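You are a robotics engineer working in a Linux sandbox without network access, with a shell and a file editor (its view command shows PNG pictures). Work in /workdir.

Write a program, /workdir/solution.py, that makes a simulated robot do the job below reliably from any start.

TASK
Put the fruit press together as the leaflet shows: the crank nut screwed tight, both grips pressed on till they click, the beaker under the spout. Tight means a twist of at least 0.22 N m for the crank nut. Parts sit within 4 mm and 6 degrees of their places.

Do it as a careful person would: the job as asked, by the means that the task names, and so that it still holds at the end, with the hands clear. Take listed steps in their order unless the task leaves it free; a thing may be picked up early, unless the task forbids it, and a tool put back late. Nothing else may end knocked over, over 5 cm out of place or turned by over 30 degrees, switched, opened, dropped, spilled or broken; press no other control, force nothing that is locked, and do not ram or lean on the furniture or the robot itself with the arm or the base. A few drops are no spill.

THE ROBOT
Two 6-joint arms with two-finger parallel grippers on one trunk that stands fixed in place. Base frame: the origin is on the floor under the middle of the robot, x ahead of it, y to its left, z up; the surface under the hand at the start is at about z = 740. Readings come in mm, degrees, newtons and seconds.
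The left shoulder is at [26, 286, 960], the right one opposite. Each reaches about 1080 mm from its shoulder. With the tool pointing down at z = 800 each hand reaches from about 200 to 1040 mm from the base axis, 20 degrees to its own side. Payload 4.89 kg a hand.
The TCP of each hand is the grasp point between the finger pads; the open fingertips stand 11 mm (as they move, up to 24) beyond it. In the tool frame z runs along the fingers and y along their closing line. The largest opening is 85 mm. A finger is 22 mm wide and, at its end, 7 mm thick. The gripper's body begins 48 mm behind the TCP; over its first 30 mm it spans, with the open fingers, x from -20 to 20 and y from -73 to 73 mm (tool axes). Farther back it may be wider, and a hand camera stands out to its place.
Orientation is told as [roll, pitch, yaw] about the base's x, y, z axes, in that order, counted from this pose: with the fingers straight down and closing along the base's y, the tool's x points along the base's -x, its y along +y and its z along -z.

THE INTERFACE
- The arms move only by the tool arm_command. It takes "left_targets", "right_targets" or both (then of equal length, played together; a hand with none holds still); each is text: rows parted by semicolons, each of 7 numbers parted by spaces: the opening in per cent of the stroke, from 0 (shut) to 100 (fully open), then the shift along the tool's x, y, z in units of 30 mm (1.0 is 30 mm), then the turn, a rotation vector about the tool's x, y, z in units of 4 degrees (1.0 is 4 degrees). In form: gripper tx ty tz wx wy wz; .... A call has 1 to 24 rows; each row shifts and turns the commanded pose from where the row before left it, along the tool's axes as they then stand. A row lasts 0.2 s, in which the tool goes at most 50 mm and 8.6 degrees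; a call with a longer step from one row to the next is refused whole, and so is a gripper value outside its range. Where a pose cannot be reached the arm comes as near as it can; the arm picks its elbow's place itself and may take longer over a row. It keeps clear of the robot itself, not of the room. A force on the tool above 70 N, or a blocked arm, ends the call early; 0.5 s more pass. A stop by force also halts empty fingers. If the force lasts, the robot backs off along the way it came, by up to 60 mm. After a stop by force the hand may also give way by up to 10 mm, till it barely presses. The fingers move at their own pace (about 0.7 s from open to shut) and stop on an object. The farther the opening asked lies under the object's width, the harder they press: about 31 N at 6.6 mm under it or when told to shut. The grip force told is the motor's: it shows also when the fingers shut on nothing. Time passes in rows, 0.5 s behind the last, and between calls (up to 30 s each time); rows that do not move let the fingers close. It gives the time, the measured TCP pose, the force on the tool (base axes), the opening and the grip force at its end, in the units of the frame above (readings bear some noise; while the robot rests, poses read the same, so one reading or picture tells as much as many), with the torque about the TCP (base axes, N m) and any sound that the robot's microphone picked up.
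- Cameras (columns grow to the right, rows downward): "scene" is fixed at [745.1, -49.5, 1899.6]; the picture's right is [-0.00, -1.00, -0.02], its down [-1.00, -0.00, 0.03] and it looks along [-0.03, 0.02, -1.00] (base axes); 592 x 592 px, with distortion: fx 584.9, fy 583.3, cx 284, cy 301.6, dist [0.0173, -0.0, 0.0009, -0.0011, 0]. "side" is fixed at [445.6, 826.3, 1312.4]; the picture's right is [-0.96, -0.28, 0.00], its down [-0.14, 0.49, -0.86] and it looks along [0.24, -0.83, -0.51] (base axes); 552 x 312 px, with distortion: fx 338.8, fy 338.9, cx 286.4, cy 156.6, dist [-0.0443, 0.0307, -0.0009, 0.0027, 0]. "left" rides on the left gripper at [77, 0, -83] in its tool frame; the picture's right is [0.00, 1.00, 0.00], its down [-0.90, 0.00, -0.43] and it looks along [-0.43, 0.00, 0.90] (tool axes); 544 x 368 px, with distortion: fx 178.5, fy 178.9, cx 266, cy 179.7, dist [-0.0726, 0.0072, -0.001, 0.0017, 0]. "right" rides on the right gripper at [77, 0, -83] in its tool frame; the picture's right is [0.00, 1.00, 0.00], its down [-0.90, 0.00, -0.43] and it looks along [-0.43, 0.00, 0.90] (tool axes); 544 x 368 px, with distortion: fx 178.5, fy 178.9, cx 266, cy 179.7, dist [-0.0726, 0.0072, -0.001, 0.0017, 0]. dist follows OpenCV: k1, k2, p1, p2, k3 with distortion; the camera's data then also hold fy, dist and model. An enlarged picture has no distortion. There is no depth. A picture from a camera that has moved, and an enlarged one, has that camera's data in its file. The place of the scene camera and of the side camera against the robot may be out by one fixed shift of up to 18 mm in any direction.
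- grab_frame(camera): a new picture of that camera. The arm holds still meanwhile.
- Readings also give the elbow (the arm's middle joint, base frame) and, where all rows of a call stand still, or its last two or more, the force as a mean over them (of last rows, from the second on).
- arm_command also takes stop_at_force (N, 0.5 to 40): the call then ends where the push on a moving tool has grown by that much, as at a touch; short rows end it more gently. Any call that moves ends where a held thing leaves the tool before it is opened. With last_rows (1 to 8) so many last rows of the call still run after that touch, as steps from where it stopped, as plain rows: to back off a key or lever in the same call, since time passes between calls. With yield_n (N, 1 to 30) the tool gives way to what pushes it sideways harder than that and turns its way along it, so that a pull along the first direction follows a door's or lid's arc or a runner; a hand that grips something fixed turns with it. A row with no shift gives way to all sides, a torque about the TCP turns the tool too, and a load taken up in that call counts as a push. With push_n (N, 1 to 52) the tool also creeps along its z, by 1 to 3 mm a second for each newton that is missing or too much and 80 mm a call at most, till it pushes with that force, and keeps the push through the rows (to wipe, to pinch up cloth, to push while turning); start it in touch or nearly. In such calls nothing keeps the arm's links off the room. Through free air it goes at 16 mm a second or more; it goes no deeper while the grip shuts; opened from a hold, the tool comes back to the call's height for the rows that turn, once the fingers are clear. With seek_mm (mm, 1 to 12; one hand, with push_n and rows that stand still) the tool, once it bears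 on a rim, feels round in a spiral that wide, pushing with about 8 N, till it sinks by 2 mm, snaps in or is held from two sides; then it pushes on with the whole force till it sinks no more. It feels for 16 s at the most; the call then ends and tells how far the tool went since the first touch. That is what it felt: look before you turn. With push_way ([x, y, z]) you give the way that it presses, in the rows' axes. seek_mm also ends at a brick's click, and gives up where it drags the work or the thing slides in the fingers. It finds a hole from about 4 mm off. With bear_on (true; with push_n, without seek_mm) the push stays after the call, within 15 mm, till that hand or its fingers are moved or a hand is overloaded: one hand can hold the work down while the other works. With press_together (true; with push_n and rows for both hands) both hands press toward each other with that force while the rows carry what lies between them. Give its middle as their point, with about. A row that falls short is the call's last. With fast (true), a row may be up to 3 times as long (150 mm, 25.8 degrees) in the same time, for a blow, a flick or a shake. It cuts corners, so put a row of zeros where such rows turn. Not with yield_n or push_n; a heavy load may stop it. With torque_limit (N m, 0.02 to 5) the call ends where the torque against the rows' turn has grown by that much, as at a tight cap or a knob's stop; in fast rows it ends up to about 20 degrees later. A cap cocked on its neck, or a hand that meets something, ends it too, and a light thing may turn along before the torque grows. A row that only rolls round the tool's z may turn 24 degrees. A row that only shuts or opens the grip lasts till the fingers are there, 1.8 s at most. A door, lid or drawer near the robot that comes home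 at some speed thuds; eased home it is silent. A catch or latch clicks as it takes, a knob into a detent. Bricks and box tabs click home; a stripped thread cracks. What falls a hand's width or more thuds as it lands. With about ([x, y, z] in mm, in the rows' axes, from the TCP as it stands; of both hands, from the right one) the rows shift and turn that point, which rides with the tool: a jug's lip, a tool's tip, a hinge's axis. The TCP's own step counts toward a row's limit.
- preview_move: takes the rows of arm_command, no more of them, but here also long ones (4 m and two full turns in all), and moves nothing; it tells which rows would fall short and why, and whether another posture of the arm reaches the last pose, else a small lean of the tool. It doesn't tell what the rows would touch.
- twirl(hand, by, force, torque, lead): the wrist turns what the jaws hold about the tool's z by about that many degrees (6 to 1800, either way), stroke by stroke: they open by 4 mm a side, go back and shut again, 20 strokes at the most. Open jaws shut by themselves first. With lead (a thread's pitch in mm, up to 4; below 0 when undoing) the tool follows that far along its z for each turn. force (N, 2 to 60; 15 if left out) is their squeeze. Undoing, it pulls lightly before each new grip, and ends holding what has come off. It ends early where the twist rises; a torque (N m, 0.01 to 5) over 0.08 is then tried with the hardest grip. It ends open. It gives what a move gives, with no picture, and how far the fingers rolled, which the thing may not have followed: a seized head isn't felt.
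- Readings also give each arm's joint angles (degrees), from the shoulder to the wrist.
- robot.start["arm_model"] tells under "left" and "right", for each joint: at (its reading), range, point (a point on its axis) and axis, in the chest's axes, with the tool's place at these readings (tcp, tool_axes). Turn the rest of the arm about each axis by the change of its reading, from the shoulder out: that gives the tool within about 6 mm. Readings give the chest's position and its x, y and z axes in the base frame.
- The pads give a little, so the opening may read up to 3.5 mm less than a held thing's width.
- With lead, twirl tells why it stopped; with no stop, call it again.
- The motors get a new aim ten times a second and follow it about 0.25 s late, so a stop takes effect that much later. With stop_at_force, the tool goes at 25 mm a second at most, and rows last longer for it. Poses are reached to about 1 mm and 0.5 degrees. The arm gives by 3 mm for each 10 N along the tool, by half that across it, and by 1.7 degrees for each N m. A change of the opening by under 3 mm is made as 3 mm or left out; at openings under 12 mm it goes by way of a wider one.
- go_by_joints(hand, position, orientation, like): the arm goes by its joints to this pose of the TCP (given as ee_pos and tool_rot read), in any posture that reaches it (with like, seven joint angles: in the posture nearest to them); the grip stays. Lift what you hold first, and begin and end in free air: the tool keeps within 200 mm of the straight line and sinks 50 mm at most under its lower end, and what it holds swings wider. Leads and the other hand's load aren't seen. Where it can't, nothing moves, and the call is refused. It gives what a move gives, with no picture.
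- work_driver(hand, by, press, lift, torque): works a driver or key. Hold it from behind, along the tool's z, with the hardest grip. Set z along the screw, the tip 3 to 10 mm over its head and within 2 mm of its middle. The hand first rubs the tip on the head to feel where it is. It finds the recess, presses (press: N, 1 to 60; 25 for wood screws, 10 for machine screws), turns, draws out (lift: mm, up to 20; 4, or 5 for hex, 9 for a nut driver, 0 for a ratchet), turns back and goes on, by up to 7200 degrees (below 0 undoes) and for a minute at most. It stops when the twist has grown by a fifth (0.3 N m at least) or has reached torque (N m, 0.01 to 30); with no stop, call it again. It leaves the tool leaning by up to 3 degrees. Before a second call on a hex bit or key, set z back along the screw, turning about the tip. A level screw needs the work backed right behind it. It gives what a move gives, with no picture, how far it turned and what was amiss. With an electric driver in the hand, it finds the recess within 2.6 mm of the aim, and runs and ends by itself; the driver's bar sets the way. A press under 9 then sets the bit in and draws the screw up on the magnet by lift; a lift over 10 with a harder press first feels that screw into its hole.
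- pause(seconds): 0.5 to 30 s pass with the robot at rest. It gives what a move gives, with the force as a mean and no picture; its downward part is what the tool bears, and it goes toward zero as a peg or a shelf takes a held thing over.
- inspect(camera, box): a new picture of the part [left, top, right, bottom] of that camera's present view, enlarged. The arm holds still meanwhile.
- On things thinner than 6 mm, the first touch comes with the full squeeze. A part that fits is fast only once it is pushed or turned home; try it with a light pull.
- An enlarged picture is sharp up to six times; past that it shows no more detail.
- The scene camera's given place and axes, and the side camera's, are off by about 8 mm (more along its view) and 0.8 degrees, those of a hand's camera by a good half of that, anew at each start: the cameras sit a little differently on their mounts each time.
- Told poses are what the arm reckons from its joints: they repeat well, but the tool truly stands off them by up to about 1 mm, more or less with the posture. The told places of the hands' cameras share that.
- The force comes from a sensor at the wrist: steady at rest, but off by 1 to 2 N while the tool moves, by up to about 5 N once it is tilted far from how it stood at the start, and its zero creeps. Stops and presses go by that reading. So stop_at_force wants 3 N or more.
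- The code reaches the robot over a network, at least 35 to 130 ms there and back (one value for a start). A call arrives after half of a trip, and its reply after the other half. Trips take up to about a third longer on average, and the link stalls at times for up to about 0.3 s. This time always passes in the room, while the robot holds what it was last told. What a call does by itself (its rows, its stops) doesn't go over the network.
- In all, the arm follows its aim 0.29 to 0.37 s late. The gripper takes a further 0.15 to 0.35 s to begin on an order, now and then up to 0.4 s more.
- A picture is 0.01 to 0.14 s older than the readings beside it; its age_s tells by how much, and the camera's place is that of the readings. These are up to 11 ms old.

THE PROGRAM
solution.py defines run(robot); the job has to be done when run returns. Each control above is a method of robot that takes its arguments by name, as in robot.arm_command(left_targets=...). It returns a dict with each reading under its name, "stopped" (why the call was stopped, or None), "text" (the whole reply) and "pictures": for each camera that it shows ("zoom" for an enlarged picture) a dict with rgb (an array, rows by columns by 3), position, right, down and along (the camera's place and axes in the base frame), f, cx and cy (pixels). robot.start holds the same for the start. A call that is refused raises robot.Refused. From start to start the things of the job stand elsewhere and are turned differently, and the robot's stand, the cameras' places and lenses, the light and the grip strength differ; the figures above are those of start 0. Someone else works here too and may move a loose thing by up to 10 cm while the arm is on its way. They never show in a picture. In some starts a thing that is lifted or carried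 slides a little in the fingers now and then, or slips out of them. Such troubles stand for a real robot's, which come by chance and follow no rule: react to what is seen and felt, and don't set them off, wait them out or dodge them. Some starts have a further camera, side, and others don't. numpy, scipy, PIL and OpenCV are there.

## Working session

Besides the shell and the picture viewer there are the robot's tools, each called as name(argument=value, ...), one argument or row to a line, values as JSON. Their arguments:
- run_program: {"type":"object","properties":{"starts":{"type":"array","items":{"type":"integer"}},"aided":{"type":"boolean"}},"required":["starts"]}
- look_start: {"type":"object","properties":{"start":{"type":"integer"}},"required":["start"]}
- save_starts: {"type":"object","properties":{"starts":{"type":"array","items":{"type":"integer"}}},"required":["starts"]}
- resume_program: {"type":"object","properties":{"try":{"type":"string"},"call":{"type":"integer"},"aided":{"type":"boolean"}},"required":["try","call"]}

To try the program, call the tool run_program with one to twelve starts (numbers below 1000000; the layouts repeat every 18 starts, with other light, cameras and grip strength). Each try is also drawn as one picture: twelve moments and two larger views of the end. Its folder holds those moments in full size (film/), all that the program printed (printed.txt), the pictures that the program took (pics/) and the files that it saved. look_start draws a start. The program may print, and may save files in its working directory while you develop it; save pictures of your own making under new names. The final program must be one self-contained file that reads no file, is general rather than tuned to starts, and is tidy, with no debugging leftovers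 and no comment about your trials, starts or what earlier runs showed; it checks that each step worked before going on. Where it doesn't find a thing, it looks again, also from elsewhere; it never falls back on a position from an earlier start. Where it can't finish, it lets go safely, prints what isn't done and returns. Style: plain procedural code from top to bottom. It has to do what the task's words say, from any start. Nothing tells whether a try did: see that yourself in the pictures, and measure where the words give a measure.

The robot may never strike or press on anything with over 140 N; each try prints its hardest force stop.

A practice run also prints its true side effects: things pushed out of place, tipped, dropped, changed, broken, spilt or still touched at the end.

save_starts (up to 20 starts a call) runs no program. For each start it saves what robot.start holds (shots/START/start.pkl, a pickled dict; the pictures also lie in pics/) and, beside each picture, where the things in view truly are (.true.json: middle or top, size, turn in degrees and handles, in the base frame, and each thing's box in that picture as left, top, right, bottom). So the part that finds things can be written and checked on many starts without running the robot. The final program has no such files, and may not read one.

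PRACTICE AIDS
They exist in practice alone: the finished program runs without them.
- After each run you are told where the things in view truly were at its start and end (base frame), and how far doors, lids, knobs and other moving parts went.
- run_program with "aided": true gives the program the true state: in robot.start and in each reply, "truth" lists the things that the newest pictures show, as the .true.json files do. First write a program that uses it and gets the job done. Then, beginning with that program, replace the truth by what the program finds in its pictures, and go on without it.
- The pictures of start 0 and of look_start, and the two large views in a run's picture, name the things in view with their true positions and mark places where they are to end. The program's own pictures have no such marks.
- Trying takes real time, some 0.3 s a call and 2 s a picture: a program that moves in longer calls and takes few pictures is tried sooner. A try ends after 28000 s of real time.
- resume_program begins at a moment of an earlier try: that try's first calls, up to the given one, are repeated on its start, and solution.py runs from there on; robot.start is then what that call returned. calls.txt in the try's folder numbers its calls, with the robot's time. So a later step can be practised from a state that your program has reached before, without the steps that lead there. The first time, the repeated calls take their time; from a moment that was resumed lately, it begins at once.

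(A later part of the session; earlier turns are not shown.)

```bash
cd /workdir; cat src/80_hands.py
```

```text
# ---------------------------------------------------------------- picking and placing

def feel(hand, T, force=5.0, step=20.0):
    """Move the tool toward a pose till it touches. Returns how far short it ended."""
    stopped = glide(hand, T, step=step, stop_at_force=force)
    short = apart(state.aim[hand], T)[0] if stopped else 0.0
    if stopped: log("  feel", hand, round(short, 1), state.reading[hand + "_force"], untwist(inv(T) @ measured(hand)))  #D
    return short


def bear_down(hand, force, **options):
    """Press straight down with a force, from where the tool touches."""
    down = -state.aim[hand][2, :3] * [0.5, 0.5, 1.0]
    play(hand, [state.aim[hand]] * 5, push_n=force, push_way=[float(v) for v in unit(down)], **options)


def holds_well(hand):
    return -5 < width(hand) - state.held[hand].size < 4


def check_hold(hand):
    if not holds_well(hand):
        raise Setback(f"the {state.held[hand].kind} is not in the fingers as it should be")


def let_go(hand, back=60.0):
    """Open the fingers and draw the hand back."""
    held, state.held[hand] = state.held[hand], None
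    set_jaws(hand, (held.size if held else width(hand)) + RELEASE)
    start, state.way_out[hand] = state.aim[hand], None
    play(hand, [start @ shift(0, 0, -d) for d in (5, 15, 30)] + line(start @ shift(0, 0, -30), start @ shift(0, 0, -back)))


def still_there(hand, part, views):
    """A last look from the hand on its way in; the part's pose gains from it."""
    shape, solids = SHAPES[part.kind], obstacles(part)
    view = snap(hand, middle_of(part), np.linalg.norm(shape.half) + 15)
    seen = refine(shape, part.pose, [view], solids, reaches=(2.5, 2, 1.5, 1), stiffness=(30,) * 6)
    aside = np.linalg.norm(np.cross(apply(seen, shape.middle) - middle_of(part), unit(middle_of(part) - view.eye)))
    score = support(shape, seen, [view], solids, least=0)
    log("  last look", round(score, 2), round(aside, 1), len(visible(shape, seen, view, solids)))  #D
    show("last", [view], [(shape, seen)], solids)  #D
    if score < 0.25 / part.setbacks or aside > 2.5:
        return False
    part.pose = refine(shape, part.pose, views + [view], solids, reaches=(1.5, 1, 0.7))
    return True


def shove(part, wanted):
    """Push a boxed-in stave along the ground with the shut fingertips, to where there is room round it."""
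    solids, plans, hand = raised_obstacles(part), shove_plans(part, wanted)[:12], nearer_hand(part.pose[:3, 3])
    top = apply(part.pose, SHAPES["stave"].skin)[:, 2].max()
    leans = [HOME] + [turn(axis, angle) for angle in (20, 40) for axis in (Y, -Y, X, -X)]
    for plan, height, lean, roll in itertools.product(plans, (3, 6, 9), leans, (90, -90, 0, 180)):
        tip = lean @ turn(Z, roll) @ POINTING_DOWN @ shift(0, 0, -finger_tip(0))
        balls = placed_balls(tip, finger_balls(0))
        lowest = (balls[:, 2] - balls[:, 3]).min()
        low = balls[balls[:, 2] - lowest + height < top + 2 - plan.face[0, 2, 3]]
        start, end = plan.face @ shift(-(low[:, 0] + low[:, 3]).max(), -low[:, 1].mean(), height - lowest) @ tip
        above = [shift(0, 0, STANDOFF) @ T for T in (start, end)]
        if plan.face[0, 2, 3] + height < part.pose[2, 3] + 2 and all(arm_is_clear(hand, T, solids) for T in [start, end] + above):
            if clearances(np.array(line(above[0], start, 15) + line(start, end, 6)), gripper_balls(0), solids).min() > 1.5:
                break
    else:
        return
    log("shove", hand, start[:3, 3], end[:3, 3] - start[:3, 3], start[:3, 2], roll, height)  #D
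    state.opening[hand] = 0.0
    travel(hand, above[0], start, end, above[1])
    state.way_out[hand] = above[0]
    if feel(hand, start, 4) > 3:
        raise Setback("the fingers met something beside the stave")
    stroke = end[:3, 3] - start[:3, 3]
    short = feel(hand, shift(stroke) @ state.aim[hand], 6)
    back = shift(-3 * unit(stroke)) @ state.aim[hand]
    state.way_out[hand] = None
    play(hand, [back] + line(back, shift(0, 0, STANDOFF) @ back))
    part.pose, part.setbacks = shift(-short * unit(stroke)) @ plan.pose, 0


def plan_pickup(step):
    """Choose a part for a step and have a close look at it. Returns the way to grasp it, and the views."""
    def candidates(least):
        return [part for part in state.loose if part.kind == step.kind and part.score >= least]

    look_for_lost()
    if not candidates(PLAIN_SUPPORT):
        state.missed.add(step.kind)
        search_bench()
    least = PLAIN_SUPPORT if candidates(PLAIN_SUPPORT) else FAINT_SUPPORT
    if not candidates(least):
        raise Setback(f"no {step.kind} is to be seen")
    way = choose(step, candidates(least))
    spot = middle_of(way.part if way else max(candidates(least), key=urgency))
    views = look_around(way.hand if way else nearer_hand(spot), spot, 265, 105, start=fresh_side())
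    update(views, spot, 95, least)
    close = [part for part in candidates(least) if np.linalg.norm(middle_of(part) - spot) < 70]
    if not close:
        state.lost_at[step.kind] = spot
        raise Setback(f"the {step.kind} is gone from its place")
    way = choose(step, close)
    if way is None:
        for part in close:
            part.setbacks += 1
        if choose(step, candidates(least)) is None:
            step.impasses += 1
            if step.kind == "stave":
                shove(max(close, key=urgency), 30 * ((step.impasses - 1) % 4))
        raise Setback(f"the {step.kind} cannot be grasped")
    return way, views


def pick(step):
    """Pick up a part for a step. Returns the hand that holds it."""
    way, views = plan_pickup(step)
    hand, part = way.hand, way.part
    log("pick", step.kind, hand, middle_of(part), "size", way.grasp.size, way.opening, "cost", round(way.cost, 1), "tilt", round(slope(-way.tool[:3, 2])), way.direct)  #D
    part.setbacks += 1
    step.tried.append(way.tool)
    hold = inv(part.pose) @ way.tool
    state.opening[hand] = way.opening
    travel(hand, way.tool @ shift(0, 0, -STANDOFF), way.tool, shift(0, 0, 125) @ way.tool)
    state.way_out[hand] = state.aim[hand]
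    if feel(hand, way.tool @ shift(0, 0, -45), 4) > 0 or not still_there(hand, part, views):
        raise Setback(f"the {step.kind} has moved")
    short = feel(hand, part.pose @ hold, 4)
    if short > 4:
        raise Setback("the fingers met something on their way in")
    set_jaws(hand, 0)
    log("  shut", width(hand), state.reading[hand + "_grasp_force"], state.reading[hand + "_force"])  #D
    if not -5 < width(hand) - way.grasp.size < 3:
        set_jaws(hand, way.opening)
        raise Setback(f"the fingers did not close on the {step.kind}")
    state.loose = [other for other in state.loose if other is not part]
    rest = shift(-part.pose[:3, 3]) @ part.pose
    state.held[hand] = Record(kind=part.kind, pose=shift(0, 0, short) @ inv(hold), size=way.grasp.size, direct=way.direct, rest=rest, setbacks=0)
    on_press = np.linalg.norm(apply(inv(state.press), middle_of(part))[:2]) < 60
    height = max(125, on_press * (SPINDLE_TOP + 15 - apply(inv(state.press) @ part.pose, SHAPES[part.kind].skin)[:, 2].min()))
    state.way_out[hand] = shift(0, 0, height) @ state.aim[hand]
    if play(hand, [shift(0, 0, height * (k / 12) ** 1.7) @ state.aim[hand] for k in range(1, 13)]):
        raise Setback(f"the {step.kind} is caught")
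    state.way_out[hand] = None
    check_hold(hand)
    return hand


def put_down(hand):
    """Set the held part down on a free spot of the board that is easy to reach."""
    held, solids, tool = state.held[hand], raised_obstacles(), state.aim[hand]
    shape = SHAPES[held.kind]
    spots = apply(state.board, level_grid((-120, -360), (121, 361), 20, 0))
    free = np.minimum(distance(solids, spots + 8 * Z), distance(solids, spots + 60 * Z)) - np.linalg.norm(shape.half)
    cramped = np.maximum(380 - np.hypot(spots[:, 0] - ARM_FOOT[0], np.abs(spots[:, 1]) + ARM_FOOT[1]), 0)
    spots = spots[np.argsort(np.linalg.norm(spots - tool[:3, 3], axis=1) / 20 + cramped / 5 - np.minimum(free, 35))[:40]]
    for spot, spin in itertools.product(spots, ALL_ROUND[::2]):
        T = shift(spot - apply(held.rest, shape.skin)[:, 2].min() * Z) @ spin @ held.rest @ inv(held.pose)
        above = shift(0, 0, 125) @ T
        gap = clearances(T[None], gripper_balls(held.size + RELEASE, (0, 50)), solids)[0][0]
        if gap > 3 and arm_is_clear(hand, T, solids) and arm_is_clear(hand, above, solids):
            break
    else:
        raise Setback(f"there is no room to put the {held.kind} down")
    log("put down", hand, held.kind, spot)  #D
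    travel(hand, above, T)
    state.way_out[hand] = above
    feel(hand, shift(0, 0, -20) @ T, 4)
    state.loose.append(Record(kind=held.kind, pose=state.aim[hand] @ held.pose, setbacks=1, score=1.0))
    let_go(hand, STANDOFF)


def hand_over(giver, step):
    """Pass the held stave to the other hand, which takes it by its end. Returns that hand."""
    taker, held = OTHER[giver], state.held[giver]
    plan = meeting(giver, held.pose, held.size, takings(taker, step))
    if plan is None:
        raise Setback("the hands cannot meet")
    T, G = plan
    state.opening[taker] = 30.0
    travel(giver, T)
    check_hold(giver)
    travel(taker, T @ held.pose @ G @ shift(0, 0, -55))
    for back in (40, 48, 34):
        believed = measure_held(giver, [snap(hand, (state.aim[giver] @ held.pose)[:3, 3], 65) for hand in HANDS]) < 3.5
        goal = state.aim[giver] @ held.pose @ G
        state.way_out[taker] = goal @ shift(0, 0, -55)
        if feel(taker, goal @ shift(0, 0, -back), 4) > 0:
            raise Setback("the hands did not meet")
        if believed:
            break
    short = feel(taker, goal, 4)
    if short > 6:
        raise Setback("the hands did not meet")
    set_jaws(taker, 0)
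    log("  taken", width(taker), state.reading[taker + "_force"], state.reading[taker + "_wrist_torque"])  #D
    if not 5 < width(taker) < 13:
        set_jaws(taker, 30)
        raise Setback("the other hand did not get hold of the stave")
    upright = HOME if G[2, 2] < 0 else turn(X, 180)
    state.held[taker] = Record(kind="stave", pose=shift(0, 0, short) @ inv(G), size=10, direct=True, rest=upright, setbacks=0)
    state.way_out[taker] = None
    let_go(giver)
    check_hold(taker)
    return taker


def line_up(hand, step):
    """Hold the part over its place and look at it till it is clear how it sits in the fingers. Returns the way in."""
    held, watcher, shape, sightings = state.held[hand], OTHER[hand], SHAPES[step.kind], []
    for swerve in (0, 30, -30, 15, -15):
        ways = deliveries(hand, held.pose, held.size, step)
        if not ways:
            raise Setback(f"the {held.kind} cannot be set in as it is held")
        tools = list(ways[0].poses @ inv(held.pose))
        tools += [shift(0, 0, -step.beyond) @ tools[-1], tools[-1] @ shift(0, 0, -60)]
        travel(hand, *tools)
        check_hold(hand)
        middle = apply(ways[0].poses[0], shape.middle)
        take_post(watcher, (middle + apply(state.press, [0, 0, 70])) / 2, state.aim[hand][:3, 1], swerve + 20 * held.setbacks, swept(hand, tools))
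        views = [view for camera in HANDS for view in anchored(camera, middle, np.linalg.norm(shape.half) + 25)]
        if any(view.astray for view in views) and not step.press_followed:
            step.press_followed = True
            follow_press(watcher)
            continue
        sightings += [(view, inv(state.aim[hand]) @ view.told) for view in views]
        for view, from_tool in sightings:
            view.told = state.aim[hand] @ from_tool
        if measure_held(hand, [seat(view) for view, _ in sightings]) < step.agreement and len(sightings) >= step.sightings:
            return ways[0]
    raise Setback(f"the {held.kind} is not to be seen well in the fingers")


def set_in(hand, step):
    """Bring the held part down till it bears on its place. Returns that place, as turned for it."""
    def short():
        return state.aim[hand][2, 3] - tools[-1][2, 3]

    def astray():
        return np.linalg.norm((state.aim[hand] - tools[-1])[:2, 3]) > 6.5

    way, held = line_up(hand, step), state.held[hand]
    tools = way.poses @ inv(held.pose)
    glide(hand, tools[0], step=5.0)
    state.way_out[hand] = tools[0]
    free_load = state.reading[hand + "_force"][2]
    blocked = any(feel(hand, T, step.force) > 0 for T in [*tools[1:-1], shift(0, 0, step.rim + 4) @ tools[-1]])
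    bears = blocked or feel(hand, shift(0, 0, -step.beyond) @ tools[-1], step.force, 3.5) > 0 or state.reading[hand + "_force"][2] > free_load + 2.5
    log("  set", bears, round(short(), 1), state.reading[hand + "_force"])  #D
    for options in [{}] + [{"seek_mm": 3.5}] * step.seeks:
        check_hold(hand)
        if step.slack < short() < step.rim + 8 and not astray():
            bear_down(hand, step.force + 5, **options)
            log("  bore", options, round(short(), 1), untwist(inv(tools[-1]) @ state.aim[hand]))  #D
    if not bears or short() > step.slack or short() < -step.beyond - 3 or astray():
        held.setbacks += 2 * (held.kind == "grip")  # a grip that has caught may have swung round between the pads
        raise Setback(f"the {held.kind} does not find its place")
    return way.place
```

```bash
cd /workdir; cat src/85_job.py
```

```text
# ---------------------------------------------------------------- fastening

def reach_for(tools, solids):
    """The hand and the first of the tool poses that it can get to from above, the easiest way round."""
    for group in tools:
        options = [(effort(hand, joints_for(hand, T)), hand, T) for hand in HANDS for T in group
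                   if arm_is_clear(hand, T, solids) and arm_is_clear(hand, shift(0, 0, 30) @ T, solids)]
        if options:
            return min(options, key=lambda option: option[0])[1:]
    raise Setback("neither hand can get there")


def start_thread(hand):
    """Turn the crank nut, which is held on the spindle's tip, till its thread has taken."""
    axis = shift(state.press[:3, 3])
    for _ in range(3):
        play(hand, [axis @ turn(Z, -8 * k) @ inv(axis) @ state.aim[hand] for k in range(1, 6)], push_n=5)


def tighten(seen):
    """Screw the crank nut down by its hub. Returns whether the twist rose to the full torque."""
    hub = np.r_[state.press[:2, 3], seen.pose[2, 3] + 16.5 + finger_tip(32)]
    hand, T = reach_for([frame(hub, -Z) @ ALL_ROUND], obstacles())
    state.opening[hand] = 44.0
    park(OTHER[hand])
    travel(hand, shift(0, 0, 30) @ T)
    state.way_out[hand] = state.aim[hand]
    if feel(hand, T, 4) > 4:
        raise Setback("the fingers do not get round the crank nut")
    for by in (1440, 720, 360, 360, 360):
        reply = ask("twirl", hand=hand, by=by, force=30, torque=TORQUE, lead=THREAD_PITCH)
        state.aim[hand], state.opening[hand] = measured(hand), width(hand)
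        state.way_out[hand] = shift(0, 0, 40) @ state.aim[hand]
        log("  twirl", measured(hand)[:3, 3] - state.press[:3, 3], reply["stopped"], width(hand), joints(hand)[5])  #D
        if reply["stopped"]:
            break
    let_go(hand)
    return "torque asked" in (reply["stopped"] or "")


def press_home(seen, forces=(8, 16)):
    """Press on the top of a part with the shut fingertips, harder and harder till it clicks. Returns whether it did."""
    top = apply(seen.pose, SHAPES[seen.kind].middle) + SHAPES[seen.kind].half[2] * unit(seen.pose[:3, 2] * seen.pose[2, 2])
    if seen.kind == "hoop":
        top = top + 70 * unit(np.cross(seen.pose[:3, 2], np.cross(Z, seen.pose[:3, 2])) + 1e-6 * X)
    tips = [turn(Y, lean) @ POINTING_DOWN @ shift(11 * np.sign(lean), 0, -finger_tip(0)) for lean in (0, 12, 20, 28)]
    hand, T = reach_for([shift(top) @ ALL_ROUND @ tip for tip in tips], obstacles())
    state.opening[hand], state.loose = 0.0, state.loose + [seen]
    try:
        travel(hand, shift(0, 0, 30) @ T, T)
    finally:
        state.loose.pop()
    state.way_out[hand] = state.aim[hand]
    glide(hand, shift(0, 0, 8) @ T)
    if feel(hand, shift(0, 0, -14) @ T, 4, 3.0) == 0:
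        raise Setback(f"the fingers miss the {seen.kind}")
    for force in forces:
        bear_down(hand, force)
        log("  pressed", force, round(measured(hand)[2, 3] - T[2, 3], 1), state.reading[hand + "_force"], round(slope(-T[:3, 2])))  #D
        if clicked():
            break
    state.way_out[hand] = None
    glide(hand, shift(0, 0, 45) @ state.aim[hand], step=10.0)
    return clicked()


def clicked():
    return "snap" in state.heard or "click" in state.heard


def click_on(seen):
    """Press a grip that stands on its pin till it clicks."""
    return clicked() or press_home(seen, (14, 22, 30, 38, 45, 52))


# ---------------------------------------------------------------- the job

TORQUE, THREAD_PITCH, ATTEMPTS = 0.33, 2.0, 20


def plain_step(name, kind, place, offsets, **options):
    """A step: a part, its place on the press, and the offsets that it comes in by.

    First so many sightings must show it in the fingers, and agree to so many mm. Coming down, it may catch on a rim so far over
    the last offset, and then seeks its seat or not; it may be let go slack over that offset, and is felt for so far beyond."""
    step = Record(name=name, kind=kind, place=place, ways=[[shift(offset) for offset in offsets]], rim=0.0, slack=5.0, beyond=6.0,
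                  sightings=1, agreement=3.5, seeks=True, force=6.0, least_gap=1.5, fasten=None,
                  press_followed=False, left_at=None, tried=[], impasses=0)
    vars(step).update(options)
    return step


def spindle_step(name, kind, height, **options):
    return plain_step(name, kind, shift(0, 0, height), [(SPINDLE_TOP + 12 - height) * Z, 0 * Z], **{"force": 8.0, **options})


def stave_step(number, socket):
    """A stave goes straight down into its socket; at the end of the arm's reach it starts tilted toward the robot."""
    place = turn(Z, 36 * socket) @ shift(SOCKET_RADIUS, 0, FLOOR + 55) @ turn(Z, 90)
    step = plain_step(f"stave {number}", "stave", place, [124 * Z, 0 * Z], rim=SOCKET_TOP - FLOOR, slack=7.0, beyond=12.0)
    foot = apply(place, -55 * Z)
    step.ways.append([shift(foot + 124 * Z) @ turn(Y, 11) @ shift(-foot), shift(26 * Z), HOME])
    return step


def leaflet_steps():
    """The leaflet's steps, in their order. The places of the grips are given on the crank nut."""
    steps = [spindle_step("drain disc", "disc", FLOOR), spindle_step("pressing plate", "plate", 86),
             spindle_step("lower block", "block", 112), spindle_step("upper block", "block", 148)]
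    steps += [stave_step(number + 1, socket) for number, socket in enumerate((5, 4, 6, 3, 7, 2, 8, 1, 9, 0))]
    steps += [plain_step("hoop", "hoop", shift(0, 0, 160.5), [32 * Z, 7 * Z], rim=9.0, least_gap=-1.0),
              spindle_step("washer", "washer", 184, least_gap=0.3),
              plain_step("crank nut", "crank", shift(0, 0, 194), [31 * Z, 11 * Z], rim=7.0, slack=4.5, fasten=tighten)]
    steps += [plain_step(name, "grip", shift(side * PIN_PLACE, 0, 14), [32 * Z, 1 * Z], rim=11.0, slack=4.0,
                         sightings=3, agreement=1.5, seeks=False, fasten=click_on) for name, side in (("first grip", -1), ("second grip", 1))]
    under_spout = [55 * X + 50 * Z, 55 * X + 14 * Z, 18 * X + 6.5 * Z, 6.5 * Z, 0 * Z]
    return steps + [plain_step("beaker", "beaker", shift(RING_PLACE, 0, 6), under_spout, rim=2.5, slack=2.8, force=4.0, seeks=False)]


def deliver(step):
    """Fetch the part of a step and leave it at its place."""
    for hand in HANDS:
        if state.held[hand] and state.held[hand].setbacks > 2:
            put_down(hand)
    hand = next((hand for hand in HANDS if state.held[hand]), None) or pick(step)
    if not state.held[hand].direct and step.kind == "stave":
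        hand = hand_over(hand, step)
    if not state.held[hand].direct:
        put_down(hand)
        raise Setback(f"the {step.kind} has to be grasped anew")
    state.heard = ""
    place = set_in(hand, step)
    if step.kind == "crank":
        start_thread(hand)
    if step.kind == "hoop":
        glide(hand, shift(0, 0, 3) @ state.aim[hand])  # takes the inner finger off the staves before it opens
    step.left_at, step.hand, step.fast = place, hand, step.fasten is None
    let_go(hand)


def inspect_step(step):
    """Look at the part that was left at its place: from where the hands are, and from other sides if it does not seem right."""
    shape, place = SHAPES[step.kind], state.press @ step.left_at
    middle, radius = apply(place, shape.middle), 1.1 * np.linalg.norm(shape.half) + 20
    seen = sight_part(step.kind, place, [view for camera in HANDS for view in anchored(camera, middle, radius)])
    for hand in (step.hand, OTHER[step.hand]):
        if not (seen.home if step.fast else seen.there):
            state.loose.append(Record(kind=step.kind, pose=shift(0, 0, 12) @ place))
            try:
                views = look_around(hand, middle, 250, radius, lean=40, count=4, start=fresh_side())
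            finally:
                state.loose.pop()
            again = sight_part(step.kind, place, views)
            if again.there:
                return again
    return seen


def complete(step):
    """Do what is left of a step, up to seeing its part home and fast."""
    if step.left_at is None:
        deliver(step)
    for _ in range(3):
        seen = inspect_step(step)
        if seen.home and step.fast:
            pose = state.press @ step.left_at
            state.fitted.append(Record(kind=step.kind, pose=frame(pose[:3, 3], Z, seen.pose[:3, 0]) if step.kind == "crank" else pose))
            return
        if not seen.there or step.kind not in ("stave", "hoop", "crank", "grip"):
            break
        if step.fasten:
            step.fast = step.fasten(seen)
        else:
            press_home(seen)
    if not (seen.there and step.fasten):
        state.loose.append(Record(kind=step.kind, pose=seen.pose, setbacks=-3, score=1.0))
        step.left_at = None
    raise Setback(f"the {step.kind} is not home")


def recover():
    """After a setback, find out what the hands still hold and bring them back into free air."""
    for hand in HANDS:
        held = state.held[hand]
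        if held:
            set_jaws(hand, 0)
            held.setbacks += 1 if holds_well(hand) else 3
            if width(hand) < 3:
                state.held[hand], state.lost_at[held.kind] = None, state.aim[hand][:3, 3]
        if state.way_out[hand] is not None:
            glide(hand, state.way_out[hand], step=12.0)
            state.way_out[hand] = None


def persist(action, arguments):
    """Try an action with one argument after another till it works. Returns whether it did.

    A fit that has nothing to work on counts as a setback too."""
    for number, argument in enumerate(arguments):
        try:
            if number:
                recover()
            action(argument)
            return True
        except (Setback, ValueError, IndexError) as trouble:
            log("SETBACK", trouble if isinstance(trouble, Setback) else "CRASH " + __import__("traceback").format_exc())  #D
            state.trouble = trouble
    return False


def stand_clear(hand):
    if state.held[hand]:
        put_down(hand)
    if state.way_out[hand] is not None:
        recover()
    park(hand)


def wake(robot):
    state.robot, state.reading, state.heard = robot, robot.start, ""
    state.aim = {hand: measured(hand) for hand in HANDS}
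    state.opening = {hand: 85.0 for hand in HANDS}
    state.held, state.way_out = dict.fromkeys(HANDS), dict.fromkeys(HANDS)
    state.lenses = robot.start["pictures"]
    state.trim = {camera: np.eye(4) for camera in robot.start["pictures"]}
    state.mount = {hand: inv(measured(hand)) @ told_pose(robot.start["pictures"][hand]) for hand in HANDS}
    state.loose, state.fitted, state.lost_at, state.missed = [], [], {}, set()
    state.furniture = [box(shift(700, 0, TABLE_TOP), [500, 700, 270])]
    state.random = np.random.default_rng(0)


def run(robot):
    wake(robot)
    left = leaflet_steps()
    if resumed(robot, left) or persist(survey, ("scene", "left", "right", "scene")):  #D
    #F if persist(survey, ("scene", "left", "right", "scene")):
        while left:
            step = left[0]
            if skipped(20 - len(left)): left.pop(0); continue  #D
            if 20 - len(left) >= STOP: break  #D
            dump(20 - len(left))  #D
            if step.kind == "grip":
                crank = next(part for part in state.fitted if part.kind == "crank")
                step.place = inv(state.press) @ crank.pose @ step.place
            if not persist(complete, [step] * ATTEMPTS):
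                break
            left.pop(0)
    if left:
        print(f"Not done: {', '.join(step.name for step in left)}. Stopped because {state.trouble}.")
    for hand in sorted(HANDS, key=lambda hand: state.held[hand] is None):
        persist(stand_clear, [hand] * 3)
```

```bash
cd /workdir; cat src/60_shapes.py src/65_search.py
```

```text
# ---------------------------------------------------------------- the parts, each in its own frame with z along its axis

HOME = np.eye(4)
FLOOR, SOCKET_TOP, SOCKET_RADIUS, SPINDLE_TOP, RING_PLACE, PIN_PLACE = 66.0, 84.0, 65.0, 213.0, 130.0, 52.0


def turned_part(profile, solids, rings=()):
    return shape_of(np.vstack([lathe(profile)] + [ring(*r) for r in rings]), solids)


def press_shape():
    decagon = np.array([apply(turn(Z, 18 + 36 * k), X)[:2] for k in range(10)]) / np.cos(np.radians(18))
    foot = np.array([[-75, -80], [72, -80], [162, -28], [162, 28], [72, 80], [-75, 80]], float)
    outline = [lathe([(0, FLOOR), (91.2, FLOOR), (91.2, 78), (86, 78), (86, FLOOR)]), prism(56.5 * decagon, 0, FLOOR, sides=False),
               prism(foot, 0, 5.5, sides=False), lathe([(7, FLOOR), (7, 122)]), ring(3.75, SPINDLE_TOP, pitch=1.5)]
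    socket = prism(rectangle(8.3, 17.9), FLOOR, SOCKET_TOP, sides=False)
    outline += [placed_outline(turn(Z, 36 * k) @ shift(SOCKET_RADIUS, 0, 0), socket) for k in range(10)]
    outline += [placed_outline(shift(RING_PLACE, 0, 0), ring(r, z)) for r, z in ((26, 9.7), (23.2, 9))]
    solids = [tube(HOME, 91.5, 58, FLOOR), tube(HOME, 91.5, FLOOR, 78, 86), tube(HOME, 75, FLOOR, SOCKET_TOP, 57), tube(HOME, 7, FLOOR, SPINDLE_TOP),
              box(shift(-1.5, 0, 3), [73.5, 80, 3]), box(shift(116, 0, 3), [46, 28, 3]), tube(shift(RING_PLACE, 0, 0), 26, 6, 10, 23),
              box(shift(102, 0, 66), [12, 4.5, 4.5]), box(shift(117, 0, 62), [4.5, 4.5, 7])]
    for side in (-1, 1):
        solids += [box(shift(117, 54 * side, 3) @ turn(Z, -30 * side) @ shift(0, -24 * side, 0), [52, 24, 3])]
        solids += [tube(shift(x, 55 * side, 0), 10, 6, 58) for x in (-42, 42)]
    return shape_of(np.vstack(outline), solids)


def board_shape():
    outline, solids = [prism(rectangle(175, 430), -12, 0, 12, sides=False)], [box(shift(0, 0, -6), [175, 430, 6])]
    for x, y in itertools.product((-140, -68), range(142, 400, 62)):
        outline += [placed_outline(shift(x, y, 0), prism(rectangle(a, b), 0, 16, 7, sides=False)) for a, b in ((11, 21.5), (7, 17.5))]
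        solids += [box(shift(x + side, y, 8), [2.5, 21.5, 8]) for side in (-8.5, 8.5)]
        solids += [box(shift(x, y + side, 8), [11, 2.5, 8]) for side in (-19, 19)]
    return shape_of(np.vstack(outline), solids)


def stave_shape():
    ends, flanks = (prism(rectangle(15.3, 4.8), -54.8, 54.8, pitch) for pitch in (3, 6))
    return shape_of(np.vstack([ends[ends[:, 5] == 0], flanks[flanks[:, 5] > 0]]), [box(HOME, [15.5, 5, 55])])


def crank_shape():
    outline, solids = [lathe([(0, 0), (16, 0), (16, 26), (7, 26), (7, 24)])], [tube(HOME, 16, 0, 26, 7), box(shift(0, 0, 9), [PIN_PLACE, 5, 5])]
    for T in (HOME, turn(Z, 180)):
        pin = T @ shift(PIN_PLACE, 0, 0)
        outline += [placed_outline(pin, lathe([(0, 4), (11, 4), (11, 14), (0, 14)])), placed_outline(pin, ring(2.8, 26))]
        outline += [placed_outline(T, edge_rows([16, 5 * side, z], [42, 5 * side, z], Y * side, Z * np.sign(z - 9), 4))
                    for side in (-1, 1) for z in (4, 14)]
        solids += [tube(pin, 11, 4, 14), tube(pin, 4, 14, 26)]
    return shape_of(np.vstack(outline), solids)


PRESS, BOARD = press_shape(), board_shape()
BOARD_UNDER_PRESS = turn(Z, 180) @ shift(-50, 0, 0)
LEAFLET_FOOT, LEAFLET_HALF = (177, 100, 0), 260
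SHAPES = {
    "disc": turned_part([(0, 0), (54, 0), (54, 6), (16, 6), (16, 20), (9.5, 20), (7.5, 18)], [tube(HOME, 54, 0, 6, 7.5), tube(HOME, 16, 6, 20, 7.5)],
                        [(r, 6) for r in (23.2, 24.8, 32.2, 33.8, 40.2, 41.8, 48.2, 49.8)]),
    "plate": turned_part([(0, 0), (54, 0), (54, 8), (21, 8), (21, 26), (9.5, 26), (7.5, 24)],
                         [tube(HOME, 54, 0, 8, 7.5), tube(HOME, 21, 8, 26, 7.5)]),
    "block": turned_part([(0, 0), (24, 0), (24, 36), (9.7, 36), (7.7, 34)], [tube(HOME, 24, 0, 36, 7.5)], [(7.7, 34)]),
    "stave": stave_shape(),
    "hoop": turned_part([(74, 0), (77.3, 0), (77.3, 19), (64, 19), (64, 15)], [tube(HOME, 77.3, 0, 19, 73), tube(HOME, 77.3, 15, 19, 64)]),
    "washer": turned_part([(0, 0), (20, 0), (20, 10), (9.7, 10), (7.7, 8)], [tube(HOME, 20, 0, 10, 7.5)], [(7.7, 8)]),
    "crank": crank_shape(),
    "grip": shape_of(np.vstack([lathe([(0, 0), (10, 0), (10, 11.5), (11.6, 26), (10.4, 34), (4, 38.5), (0, 38.5)], 3), ring(4, 0, (0, -1), (0, -1))]),
                     [tube(HOME, 10, 0, 16, 4), tube(HOME, 11.4, 16, 33), tube(HOME, 7, 33, 38.5)]),
    "beaker": turned_part([(0, 0), (22, 0), (22.5, 40), (20.3, 40), (19.5, 3), (0, 3)], [tube(HOME, 22.3, 0, 40, 20), tube(HOME, 22, 0, 3)]),
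}
COUNTS = {"disc": 1, "plate": 1, "block": 2, "stave": 10, "hoop": 1, "washer": 1, "crank": 1, "grip": 2, "beaker": 1}


# ---------------------------------------------------------------- searching pictures for shapes

UPRIGHT = (0.02, 0.02, 0.02, 1e5, 1e5, 0.02)
PLAIN_SUPPORT, FAINT_SUPPORT = 0.44, 0.3
ROD = shape_of(edge_rows(-16 * Z, 16 * Z, X, -X, 4), [])


def rate(shape, poses, views, count):
    """For many poses at once, how well count pieces of the shape's outline match the edges of the views."""
    poses, total, weight = poses.astype(np.float32), np.zeros(len(poses)), np.full(len(poses), 0.7 * count)
    middles = poses[:, :3, 3].copy()
    for view in views if len(poses) else []:
        size, back = np.array(view.rgb.shape[1::-1]), view.back.astype(np.float32)
        seen = np.abs(project(view, middles) - size / 2) - size / 2 < 0.5 * shape.reach / pixel_size(view, middles[0])
        which = np.flatnonzero(seen[:, 0] & seen[:, 1])
        if len(which) == 0:
            continue
        C = back[:3] @ poses[which]
        eye = -np.einsum("nji,nj->ni", C[:, :, :3], C[:, :, 3])
        rows = shape.outline[:4 * count].astype(np.float32)

        def facing(eyes):
            return np.logical_or(*(eyes @ rows[:, k:k + 3].T > (rows[:, k:k + 3] * rows[:, :3]).sum(1) for k in (6, 9)))

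        rows = rows[facing(eye[::len(eye) // 12 + 1]).any(0)][:count]
        side = (C[:, :, 1] * eye[:, :1] - C[:, :, 0] * eye[:, 1:2]) / (np.hypot(eye[:, :1], eye[:, 1:2]) + 1)
        C = np.concatenate([C, side[:, :, None]], 2).transpose(1, 0, 2)
        p, d = C @ np.c_[rows[:, :3], 1 + 0 * rows[:, 0], rows[:, 12]].T, C @ np.c_[rows[:, 3:6], 0 * rows[:, 0], rows[:, 13]].T
        x, y = p[0] / p[2], p[1] / p[2]
        bins = (cv2.phase(y * d[2] - d[1], d[0] - x * d[2]) * (BINS / np.pi) + 0.5).astype(np.int32) % BINS
        column, row = ((float(view.f) / 2 * v + float(c + 0.5) / 2).astype(np.int32) for v, c in zip((x, y), view.centre))
        counted = facing(eye) & (column > 0) & (column < size[0] // 2) & (row > 0) & (row < size[1] // 2)
        pull = study(view).pull
        pull = pull.take((bins * pull.shape[1] + row) * pull.shape[2] + column, mode="clip")
        counted &= pull > -128
        total[which] += (pull * counted).sum(1)
        weight[which] += counted.sum(1)
    return total / weight / 100


def best_of(shape, poses, views, count, keep):
    scores = np.concatenate([rate(shape, poses[i:i + 4000], views, count) for i in range(0, len(poses), 4000)])
    return poses[np.argsort(-scores)[:keep]]


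def distinct(shape, poses, keep, spacing):
    """Numbers of the first poses that differ from all before them."""
    marks = np.concatenate([poses[:, :3, 3], np.einsum("nij,j,nkj->nik", poses[:, :3, :3], shape.half, poses[:, :3, :3]).reshape(-1, 9)], 1)
    chosen, left = [], np.arange(len(poses))
    while len(left) and len(chosen) < keep:
        chosen.append(left[0])
        left = left[np.linalg.norm(marks[left] - marks[left[0]], axis=1) > spacing]
    return chosen


def jiggle(shape, poses, views, sizes, tries=40):
    """Improve each pose by trying small random changes; the best ones come first."""
    random = np.random.default_rng(1)
    for size in sizes:
        steps = random.normal(size=(tries, 6)) * size * np.r_[1, 1, 1, 57.3 / np.hypot(np.roll(shape.half, 1), np.roll(shape.half, 2))]
        steps = np.array([shift(shape.middle) @ twist(v) @ shift(-shape.middle) for v in steps * (np.arange(tries) > 0)[:, None]])
        options = poses[:, None] @ steps
        scores = rate(shape, options.reshape(-1, 4, 4), views, 60).reshape(len(poses), tries)
        poses = options[np.arange(len(poses)), scores.argmax(1)][np.argsort(-scores.max(1))]
    return poses


def spread_over(places, orientations):
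    poses = np.tile(np.array(orientations, np.float32), (len(places), 1, 1, 1))
    poses[:, :, :3, 3] += places[:, None]
    return poses.reshape(-1, 4, 4)


def level_grid(low, high, pitch, z):
    return np.stack(np.meshgrid(np.arange(low[0], high[0], pitch), np.arange(low[1], high[1], pitch), [z], indexing="ij"), -1).reshape(-1, 3)


def find_press(views, rough, yaw):
    """The pose of the press, which stands near a rough place and is turned about so far."""
    places = level_grid(rough - 130, rough + 130, 3, TABLE_TOP + 12)
    poses = best_of(PRESS, best_of(PRESS, spread_over(places, [turn(Z, yaw)]), views, 60, 400), views, 400, 3)
    poses = spread_over(poses[:, :3, 3], [turn(Z, yaw + more) for more in range(-18, 18, 2)])
    return refine(PRESS, best_of(PRESS, poses, views, 400, 1)[0].astype(float), views, stiffness=UPRIGHT)


def find_bench(views, rough):
    """The press, and the board that it stands on. Returns how well the press shows."""
    T = find_press(views, rough, 180)
    T = best_of(BOARD, np.array([T @ turn(Z, yaw) @ BOARD_UNDER_PRESS for yaw in range(0, 360, 36)]), views, 400, 1)[0] @ inv(BOARD_UNDER_PRESS)
    state.press = refine(PRESS, T, views, stiffness=UPRIGHT)
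    state.board = refine(BOARD, state.press @ BOARD_UNDER_PRESS, views, moved(PRESS.solids, state.press), stiffness=UPRIGHT)
    return support(PRESS, state.press, views)


def ground(points):
    """Height of the board, or of the table beside it, under the points."""
    local = apply(inv(state.board), points)
    return state.board[2, 3] - 12.0 * np.any(np.abs(local[..., :2]) > BOARD.solids[0].half[:2], axis=-1)


def resting_poses(kind, places):
    """Ways in which a part may rest at the places: on level ground, or tipped over the board's edge."""
    shape = SHAPES[kind]
    level = [HOME]
    if kind == "crank":
        level = [turn(Z, yaw) for yaw in range(0, 180, 10)]
    if kind == "grip" or (kind in ("block", "beaker") and kind in state.missed):
        level += [turn(Z, yaw) @ turn(Y, 87 if kind == "grip" else 90) @ shift(0, 0, -19) for yaw in range(0, 360, 18)]
    rim = places[np.ptp(ground(places[:, None] + 0.9 * shape.half[0] * np.array([X, Y, -X, -Y])), axis=1) > 0]
    tipped = [turn(axis, angle * 12 / shape.half[0]) for axis in (X, Y, -X, -Y) for angle in (30, 45, 60)] if kind not in ("grip", "crank") else []
    for T in level:
        yield spread_over(places - apply(T, shape.skin)[:, 2].min() * Z, [T])
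    for T in tipped if len(rim) else []:
        points = rim[:, None] + apply(T, shape.skin[::len(shape.skin) // 60])
        yield spread_over(rim + (ground(points) - points[..., 2]).max(1)[:, None] * Z, [T])


def straight_edges(view):
    """End points of the long straight edges of a view that nothing has claimed."""
    found, least = [], 20 * view.scale
    for k in range(BINS):
        off_angle = (view.angles - k * np.pi / BINS + np.pi / 2) % np.pi - np.pi / 2
        members = np.flatnonzero((np.abs(off_angle) < np.pi / BINS) & ~view.claimed)
        links = cKDTree(view.edges[members]).query_pairs(4.5, output_type="ndarray")
        sideways = ((view.edges[members[links[:, 0]]] - view.edges[members[links[:, 1]]]) * view.normals[members[links[:, 0]]]).sum(1)
        links = links[np.abs(sideways) < 0.8]
        label = sparse.csgraph.connected_components(sparse.coo_matrix((np.ones(len(links)), links.T), shape=(len(members),) * 2), directed=False)[1]
        for group in np.flatnonzero(np.bincount(label) > 0.5 * least):
            own = members[label == group]
            middle = view.edges[own].mean(0)
            _, spread, (along, _) = np.linalg.svd(view.edges[own] - middle, full_matrices=False)
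            ends = (view.edges[own] - middle) @ along
            if np.ptp(ends) > least and spread[1] < 0.9 * np.sqrt(len(own)) and abs(np.median(off_angle[own])) < 0.56 * np.pi / BINS:
                found.append(middle + np.outer([ends.min(), ends.max()], along))
    return np.reshape(found, (-1, 2, 2))


def edges_in_space(views, solids):
    """End points of straight edges that two views agree on and that stand clear of the solids."""
    sights, found = [unit(rays(view, straight_edges(view))) for view in views], [np.zeros((0, 2, 3))]
    planes = [unit(np.cross(d[:, 0], d[:, 1])) for d in sights]
    middles = [at_height(view, np.array(view.rgb.shape[1::-1]) / 2, TABLE_TOP + 30) for view in views]
    for i, j in itertools.combinations(range(len(views)), 2):
        if np.linalg.norm(middles[i] - middles[j]) > 230:
            continue
        ends = []
        for a, b in ((i, j), (j, i)):
            depth = (planes[b] @ (views[b].eye - views[a].eye))[None, :, None] / (np.einsum("aek,bk->abe", sights[a], planes[b]) + 1e-9)
            ends.append(views[a].eye + depth[..., None] * sights[a][:, None])
        ends = np.concatenate([ends[0], ends[1].transpose(1, 0, 2, 3)], 2)[np.abs(planes[i] @ planes[j].T) < 0.98]
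        ends = ends[np.all(np.abs(ends[..., 2] - TABLE_TOP - 68) < 70, 1)]
        along = unit(ends[:, 1] - ends[:, 0])
        t = np.einsum("nek,nk->ne", ends - ends[:, :1], along)
        overlap = np.minimum(t[:, 1], t[:, 2:].max(1)) - np.maximum(0, t[:, 2:].min(1))
        good = (np.ptp(t, axis=1) < 122) & (overlap > np.maximum(18, 0.3 * np.ptp(t, axis=1)))
        found.append((ends[:, :1] + along[:, None] * np.stack([t.min(1), t.max(1)], 1)[:, :, None])[good])
    found = np.vstack(found)
    return found[distance(solids, found.mean(1)) > 3]


def grounded(poses):
    """Poses of staves, the steep ones slid along their length till they stand on the ground; and how high each one floats."""
    corners = np.einsum("...ij,kj->...ki", poses[..., :3, :], np.array(list(itertools.product((-15, 15), (-5, 5), (-55, 55), (1,))), float))
    height = (corners[..., 2] - ground(corners)).min(-1)
    steep = (np.abs(poses[..., 2, 2]) > 0.6) & (np.linalg.norm(poses[..., :2, 3] - state.press[:2, 3], axis=-1) > 80)
    poses[steep, :3, 3] -= poses[steep, :3, 2] * (height[steep] / poses[steep, 2, 2])[:, None]
    return poses, np.where(steep, 0, height)


def stave_guesses(views, solids, inside):
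    """For each clear straight edge in space, the best way for it to be a long edge of a stave."""
    ends = edges_in_space(views, solids)
    ends = ends[inside(ends.mean(1), 40)]
    if len(ends) == 0:
        return np.zeros((0, 4, 4))
    poses, lengths = frame(ends.mean(1), ends[:, 1] - ends[:, 0]), np.linalg.norm(ends[:, 1] - ends[:, 0], axis=1)
    order = np.argsort(-rate(ROD, poses, views, 8) * np.sqrt(lengths))[:2000]
    order = order[distinct(ROD, poses[order], 160, 9)]
    rolls = np.array([turn(Z, roll) @ shift(15.3, 4.8 * side, 0) for roll in range(0, 360, 15) for side in (-1, 1)])
    slides = np.array([[shift(0, 0, k * (110 - length) / 4) for k in range(-2, 3)] for length in lengths[order]])
    options = (poses[order, None, None] @ slides[:, :, None] @ rolls).reshape(len(order), -1, 4, 4)
    for count, variants in ((40, [shift(0, 0, z) for z in range(-24, 25, 3)]), (90, [HOME])):
        options, height = grounded(options)
        over_press = np.linalg.norm(options[..., :2, 3] - state.press[:2, 3], axis=-1) < 95
        scores, possible = np.full(height.shape, -1.0), (height > -6) & ((height < 36) | over_press)
        scores[possible] = rate(SHAPES["stave"], options[possible], views, count)
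        options = options[np.arange(len(order)), scores.argmax(1), None] @ np.array(variants)
    return options[np.argsort(-scores.max(1)), 0]


def guesses(kind, views, solids, places, inside):
    shape = SHAPES[kind]
    if kind == "stave":
        poses, keep = stave_guesses(views, solids, inside), 36
    else:
        poses, keep = np.vstack([best_of(shape, poses, views, 12, 400) for poses in resting_poses(kind, places)]), 3 + 2 * COUNTS[kind]
        poses = best_of(shape, poses, views, 60, 1000)
    if len(poses):
        poses = jiggle(shape, poses[distinct(shape, poses, 3 * keep, 7)], views, (2.0, 1.2))
        poses = poses[distinct(shape, poses, keep, 6)]
    return [T.astype(float) for T in poses]


def solids_of(parts):
    return [s for part in parts for s in moved(SHAPES[part.kind].solids, part.pose)]


def could_lie(part, solids):
    """Whether a part neither sticks in the solids nor floats above them."""
    points = apply(part.pose, SHAPES[part.kind].skin)
    gap = np.minimum(distance(near(solids, part.pose[:3, 3], 120), points), points[:, 2] - state.board[2, 3] + 12).min()
    return gap > -3.2 and (gap < 3 or (points[:, 2] - ground(points)).min() < 34)


def on_bench(points):
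    """Which points are over the board or the table round it. Once a part has gone missing, the room beside the leaflet counts too."""
    x, y, _ = np.moveaxis(apply(inv(state.board), points), -1, 0)
    if not state.missed:
        return (np.abs(x) < 218) & (np.abs(y) < 560)
    return (x > -218) & (x < np.where(np.abs(y - LEAFLET_FOOT[1]) < LEAFLET_HALF, LEAFLET_FOOT[0] + 8, 335)) & (np.abs(y) < 620)


def find_parts(views, wanted, known, earlier, centre, radius, least_support):
    """The wanted numbers of parts of each kind, as far as they show within a radius of a centre."""
    def inside(points, spare=0.0):
        return (np.linalg.norm((points - centre)[..., :2], axis=-1) < radius + spare) & on_bench(points)

    for view in map(study, views):
        view.claimed = masked(view, *view.cells) | ~inside(at_height(view, view.edges, TABLE_TOP + 12), 1e3)
    solids, found = moved(PRESS.solids, state.press) + moved(BOARD.solids, state.board) + solids_of(known), []
    for shape, T in [(PRESS, state.press), (BOARD, state.board)] + [(SHAPES[part.kind], part.pose) for part in known]:
        support(shape, T, views, solids, claim=True)
    places = level_grid(centre - radius, centre + radius, 4, 0)
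    places = places[inside(places)]
    places[:, 2] = ground(places)
    rounds = [([], 0.5), ([kind for kind in wanted if kind != "stave"], PLAIN_SUPPORT), (["stave"], 0.5), (["stave"], least_support)]
    options = [Record(kind=part.kind, pose=part.pose, fresh=True) for part in earlier]
    for kinds, least in rounds:
        kinds = [kind for kind in kinds if sum(part.kind == kind for part in found) < wanted.get(kind, 0)]
        for view in views if kinds else []:
            map_edges(view)
        options += [Record(kind=kind, pose=T, fresh=True) for kind in kinds for T in guesses(kind, views, solids, places, inside)]
        while True:
            options = [part for part in options if sum(other.kind == part.kind for other in found) < wanted.get(part.kind, 0)]
            for part in options:
                if part.fresh:
                    part.pose = refine(SHAPES[part.kind], part.pose, views, solids)
                    part.score, part.fresh = support(SHAPES[part.kind], part.pose, views, solids), False
            options = [part for part in options if part.score > 0.12 and could_lie(part, solids) and inside(part.pose[:3, 3])]
            best = max(options, key=lambda part: part.score, default=None)
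            if best is None or best.score < least:
                break
            support(SHAPES[best.kind], best.pose, views, solids, claim=True)
            found, solids = found + [best], solids + solids_of([best])
            options = [part for part in options if part is not best and could_lie(part, solids)]
            for part in options:
                if np.linalg.norm(part.pose[:3, 3] - best.pose[:3, 3]) < 130:
                    part.score = support(SHAPES[part.kind], part.pose, views, solids)
    return found
```

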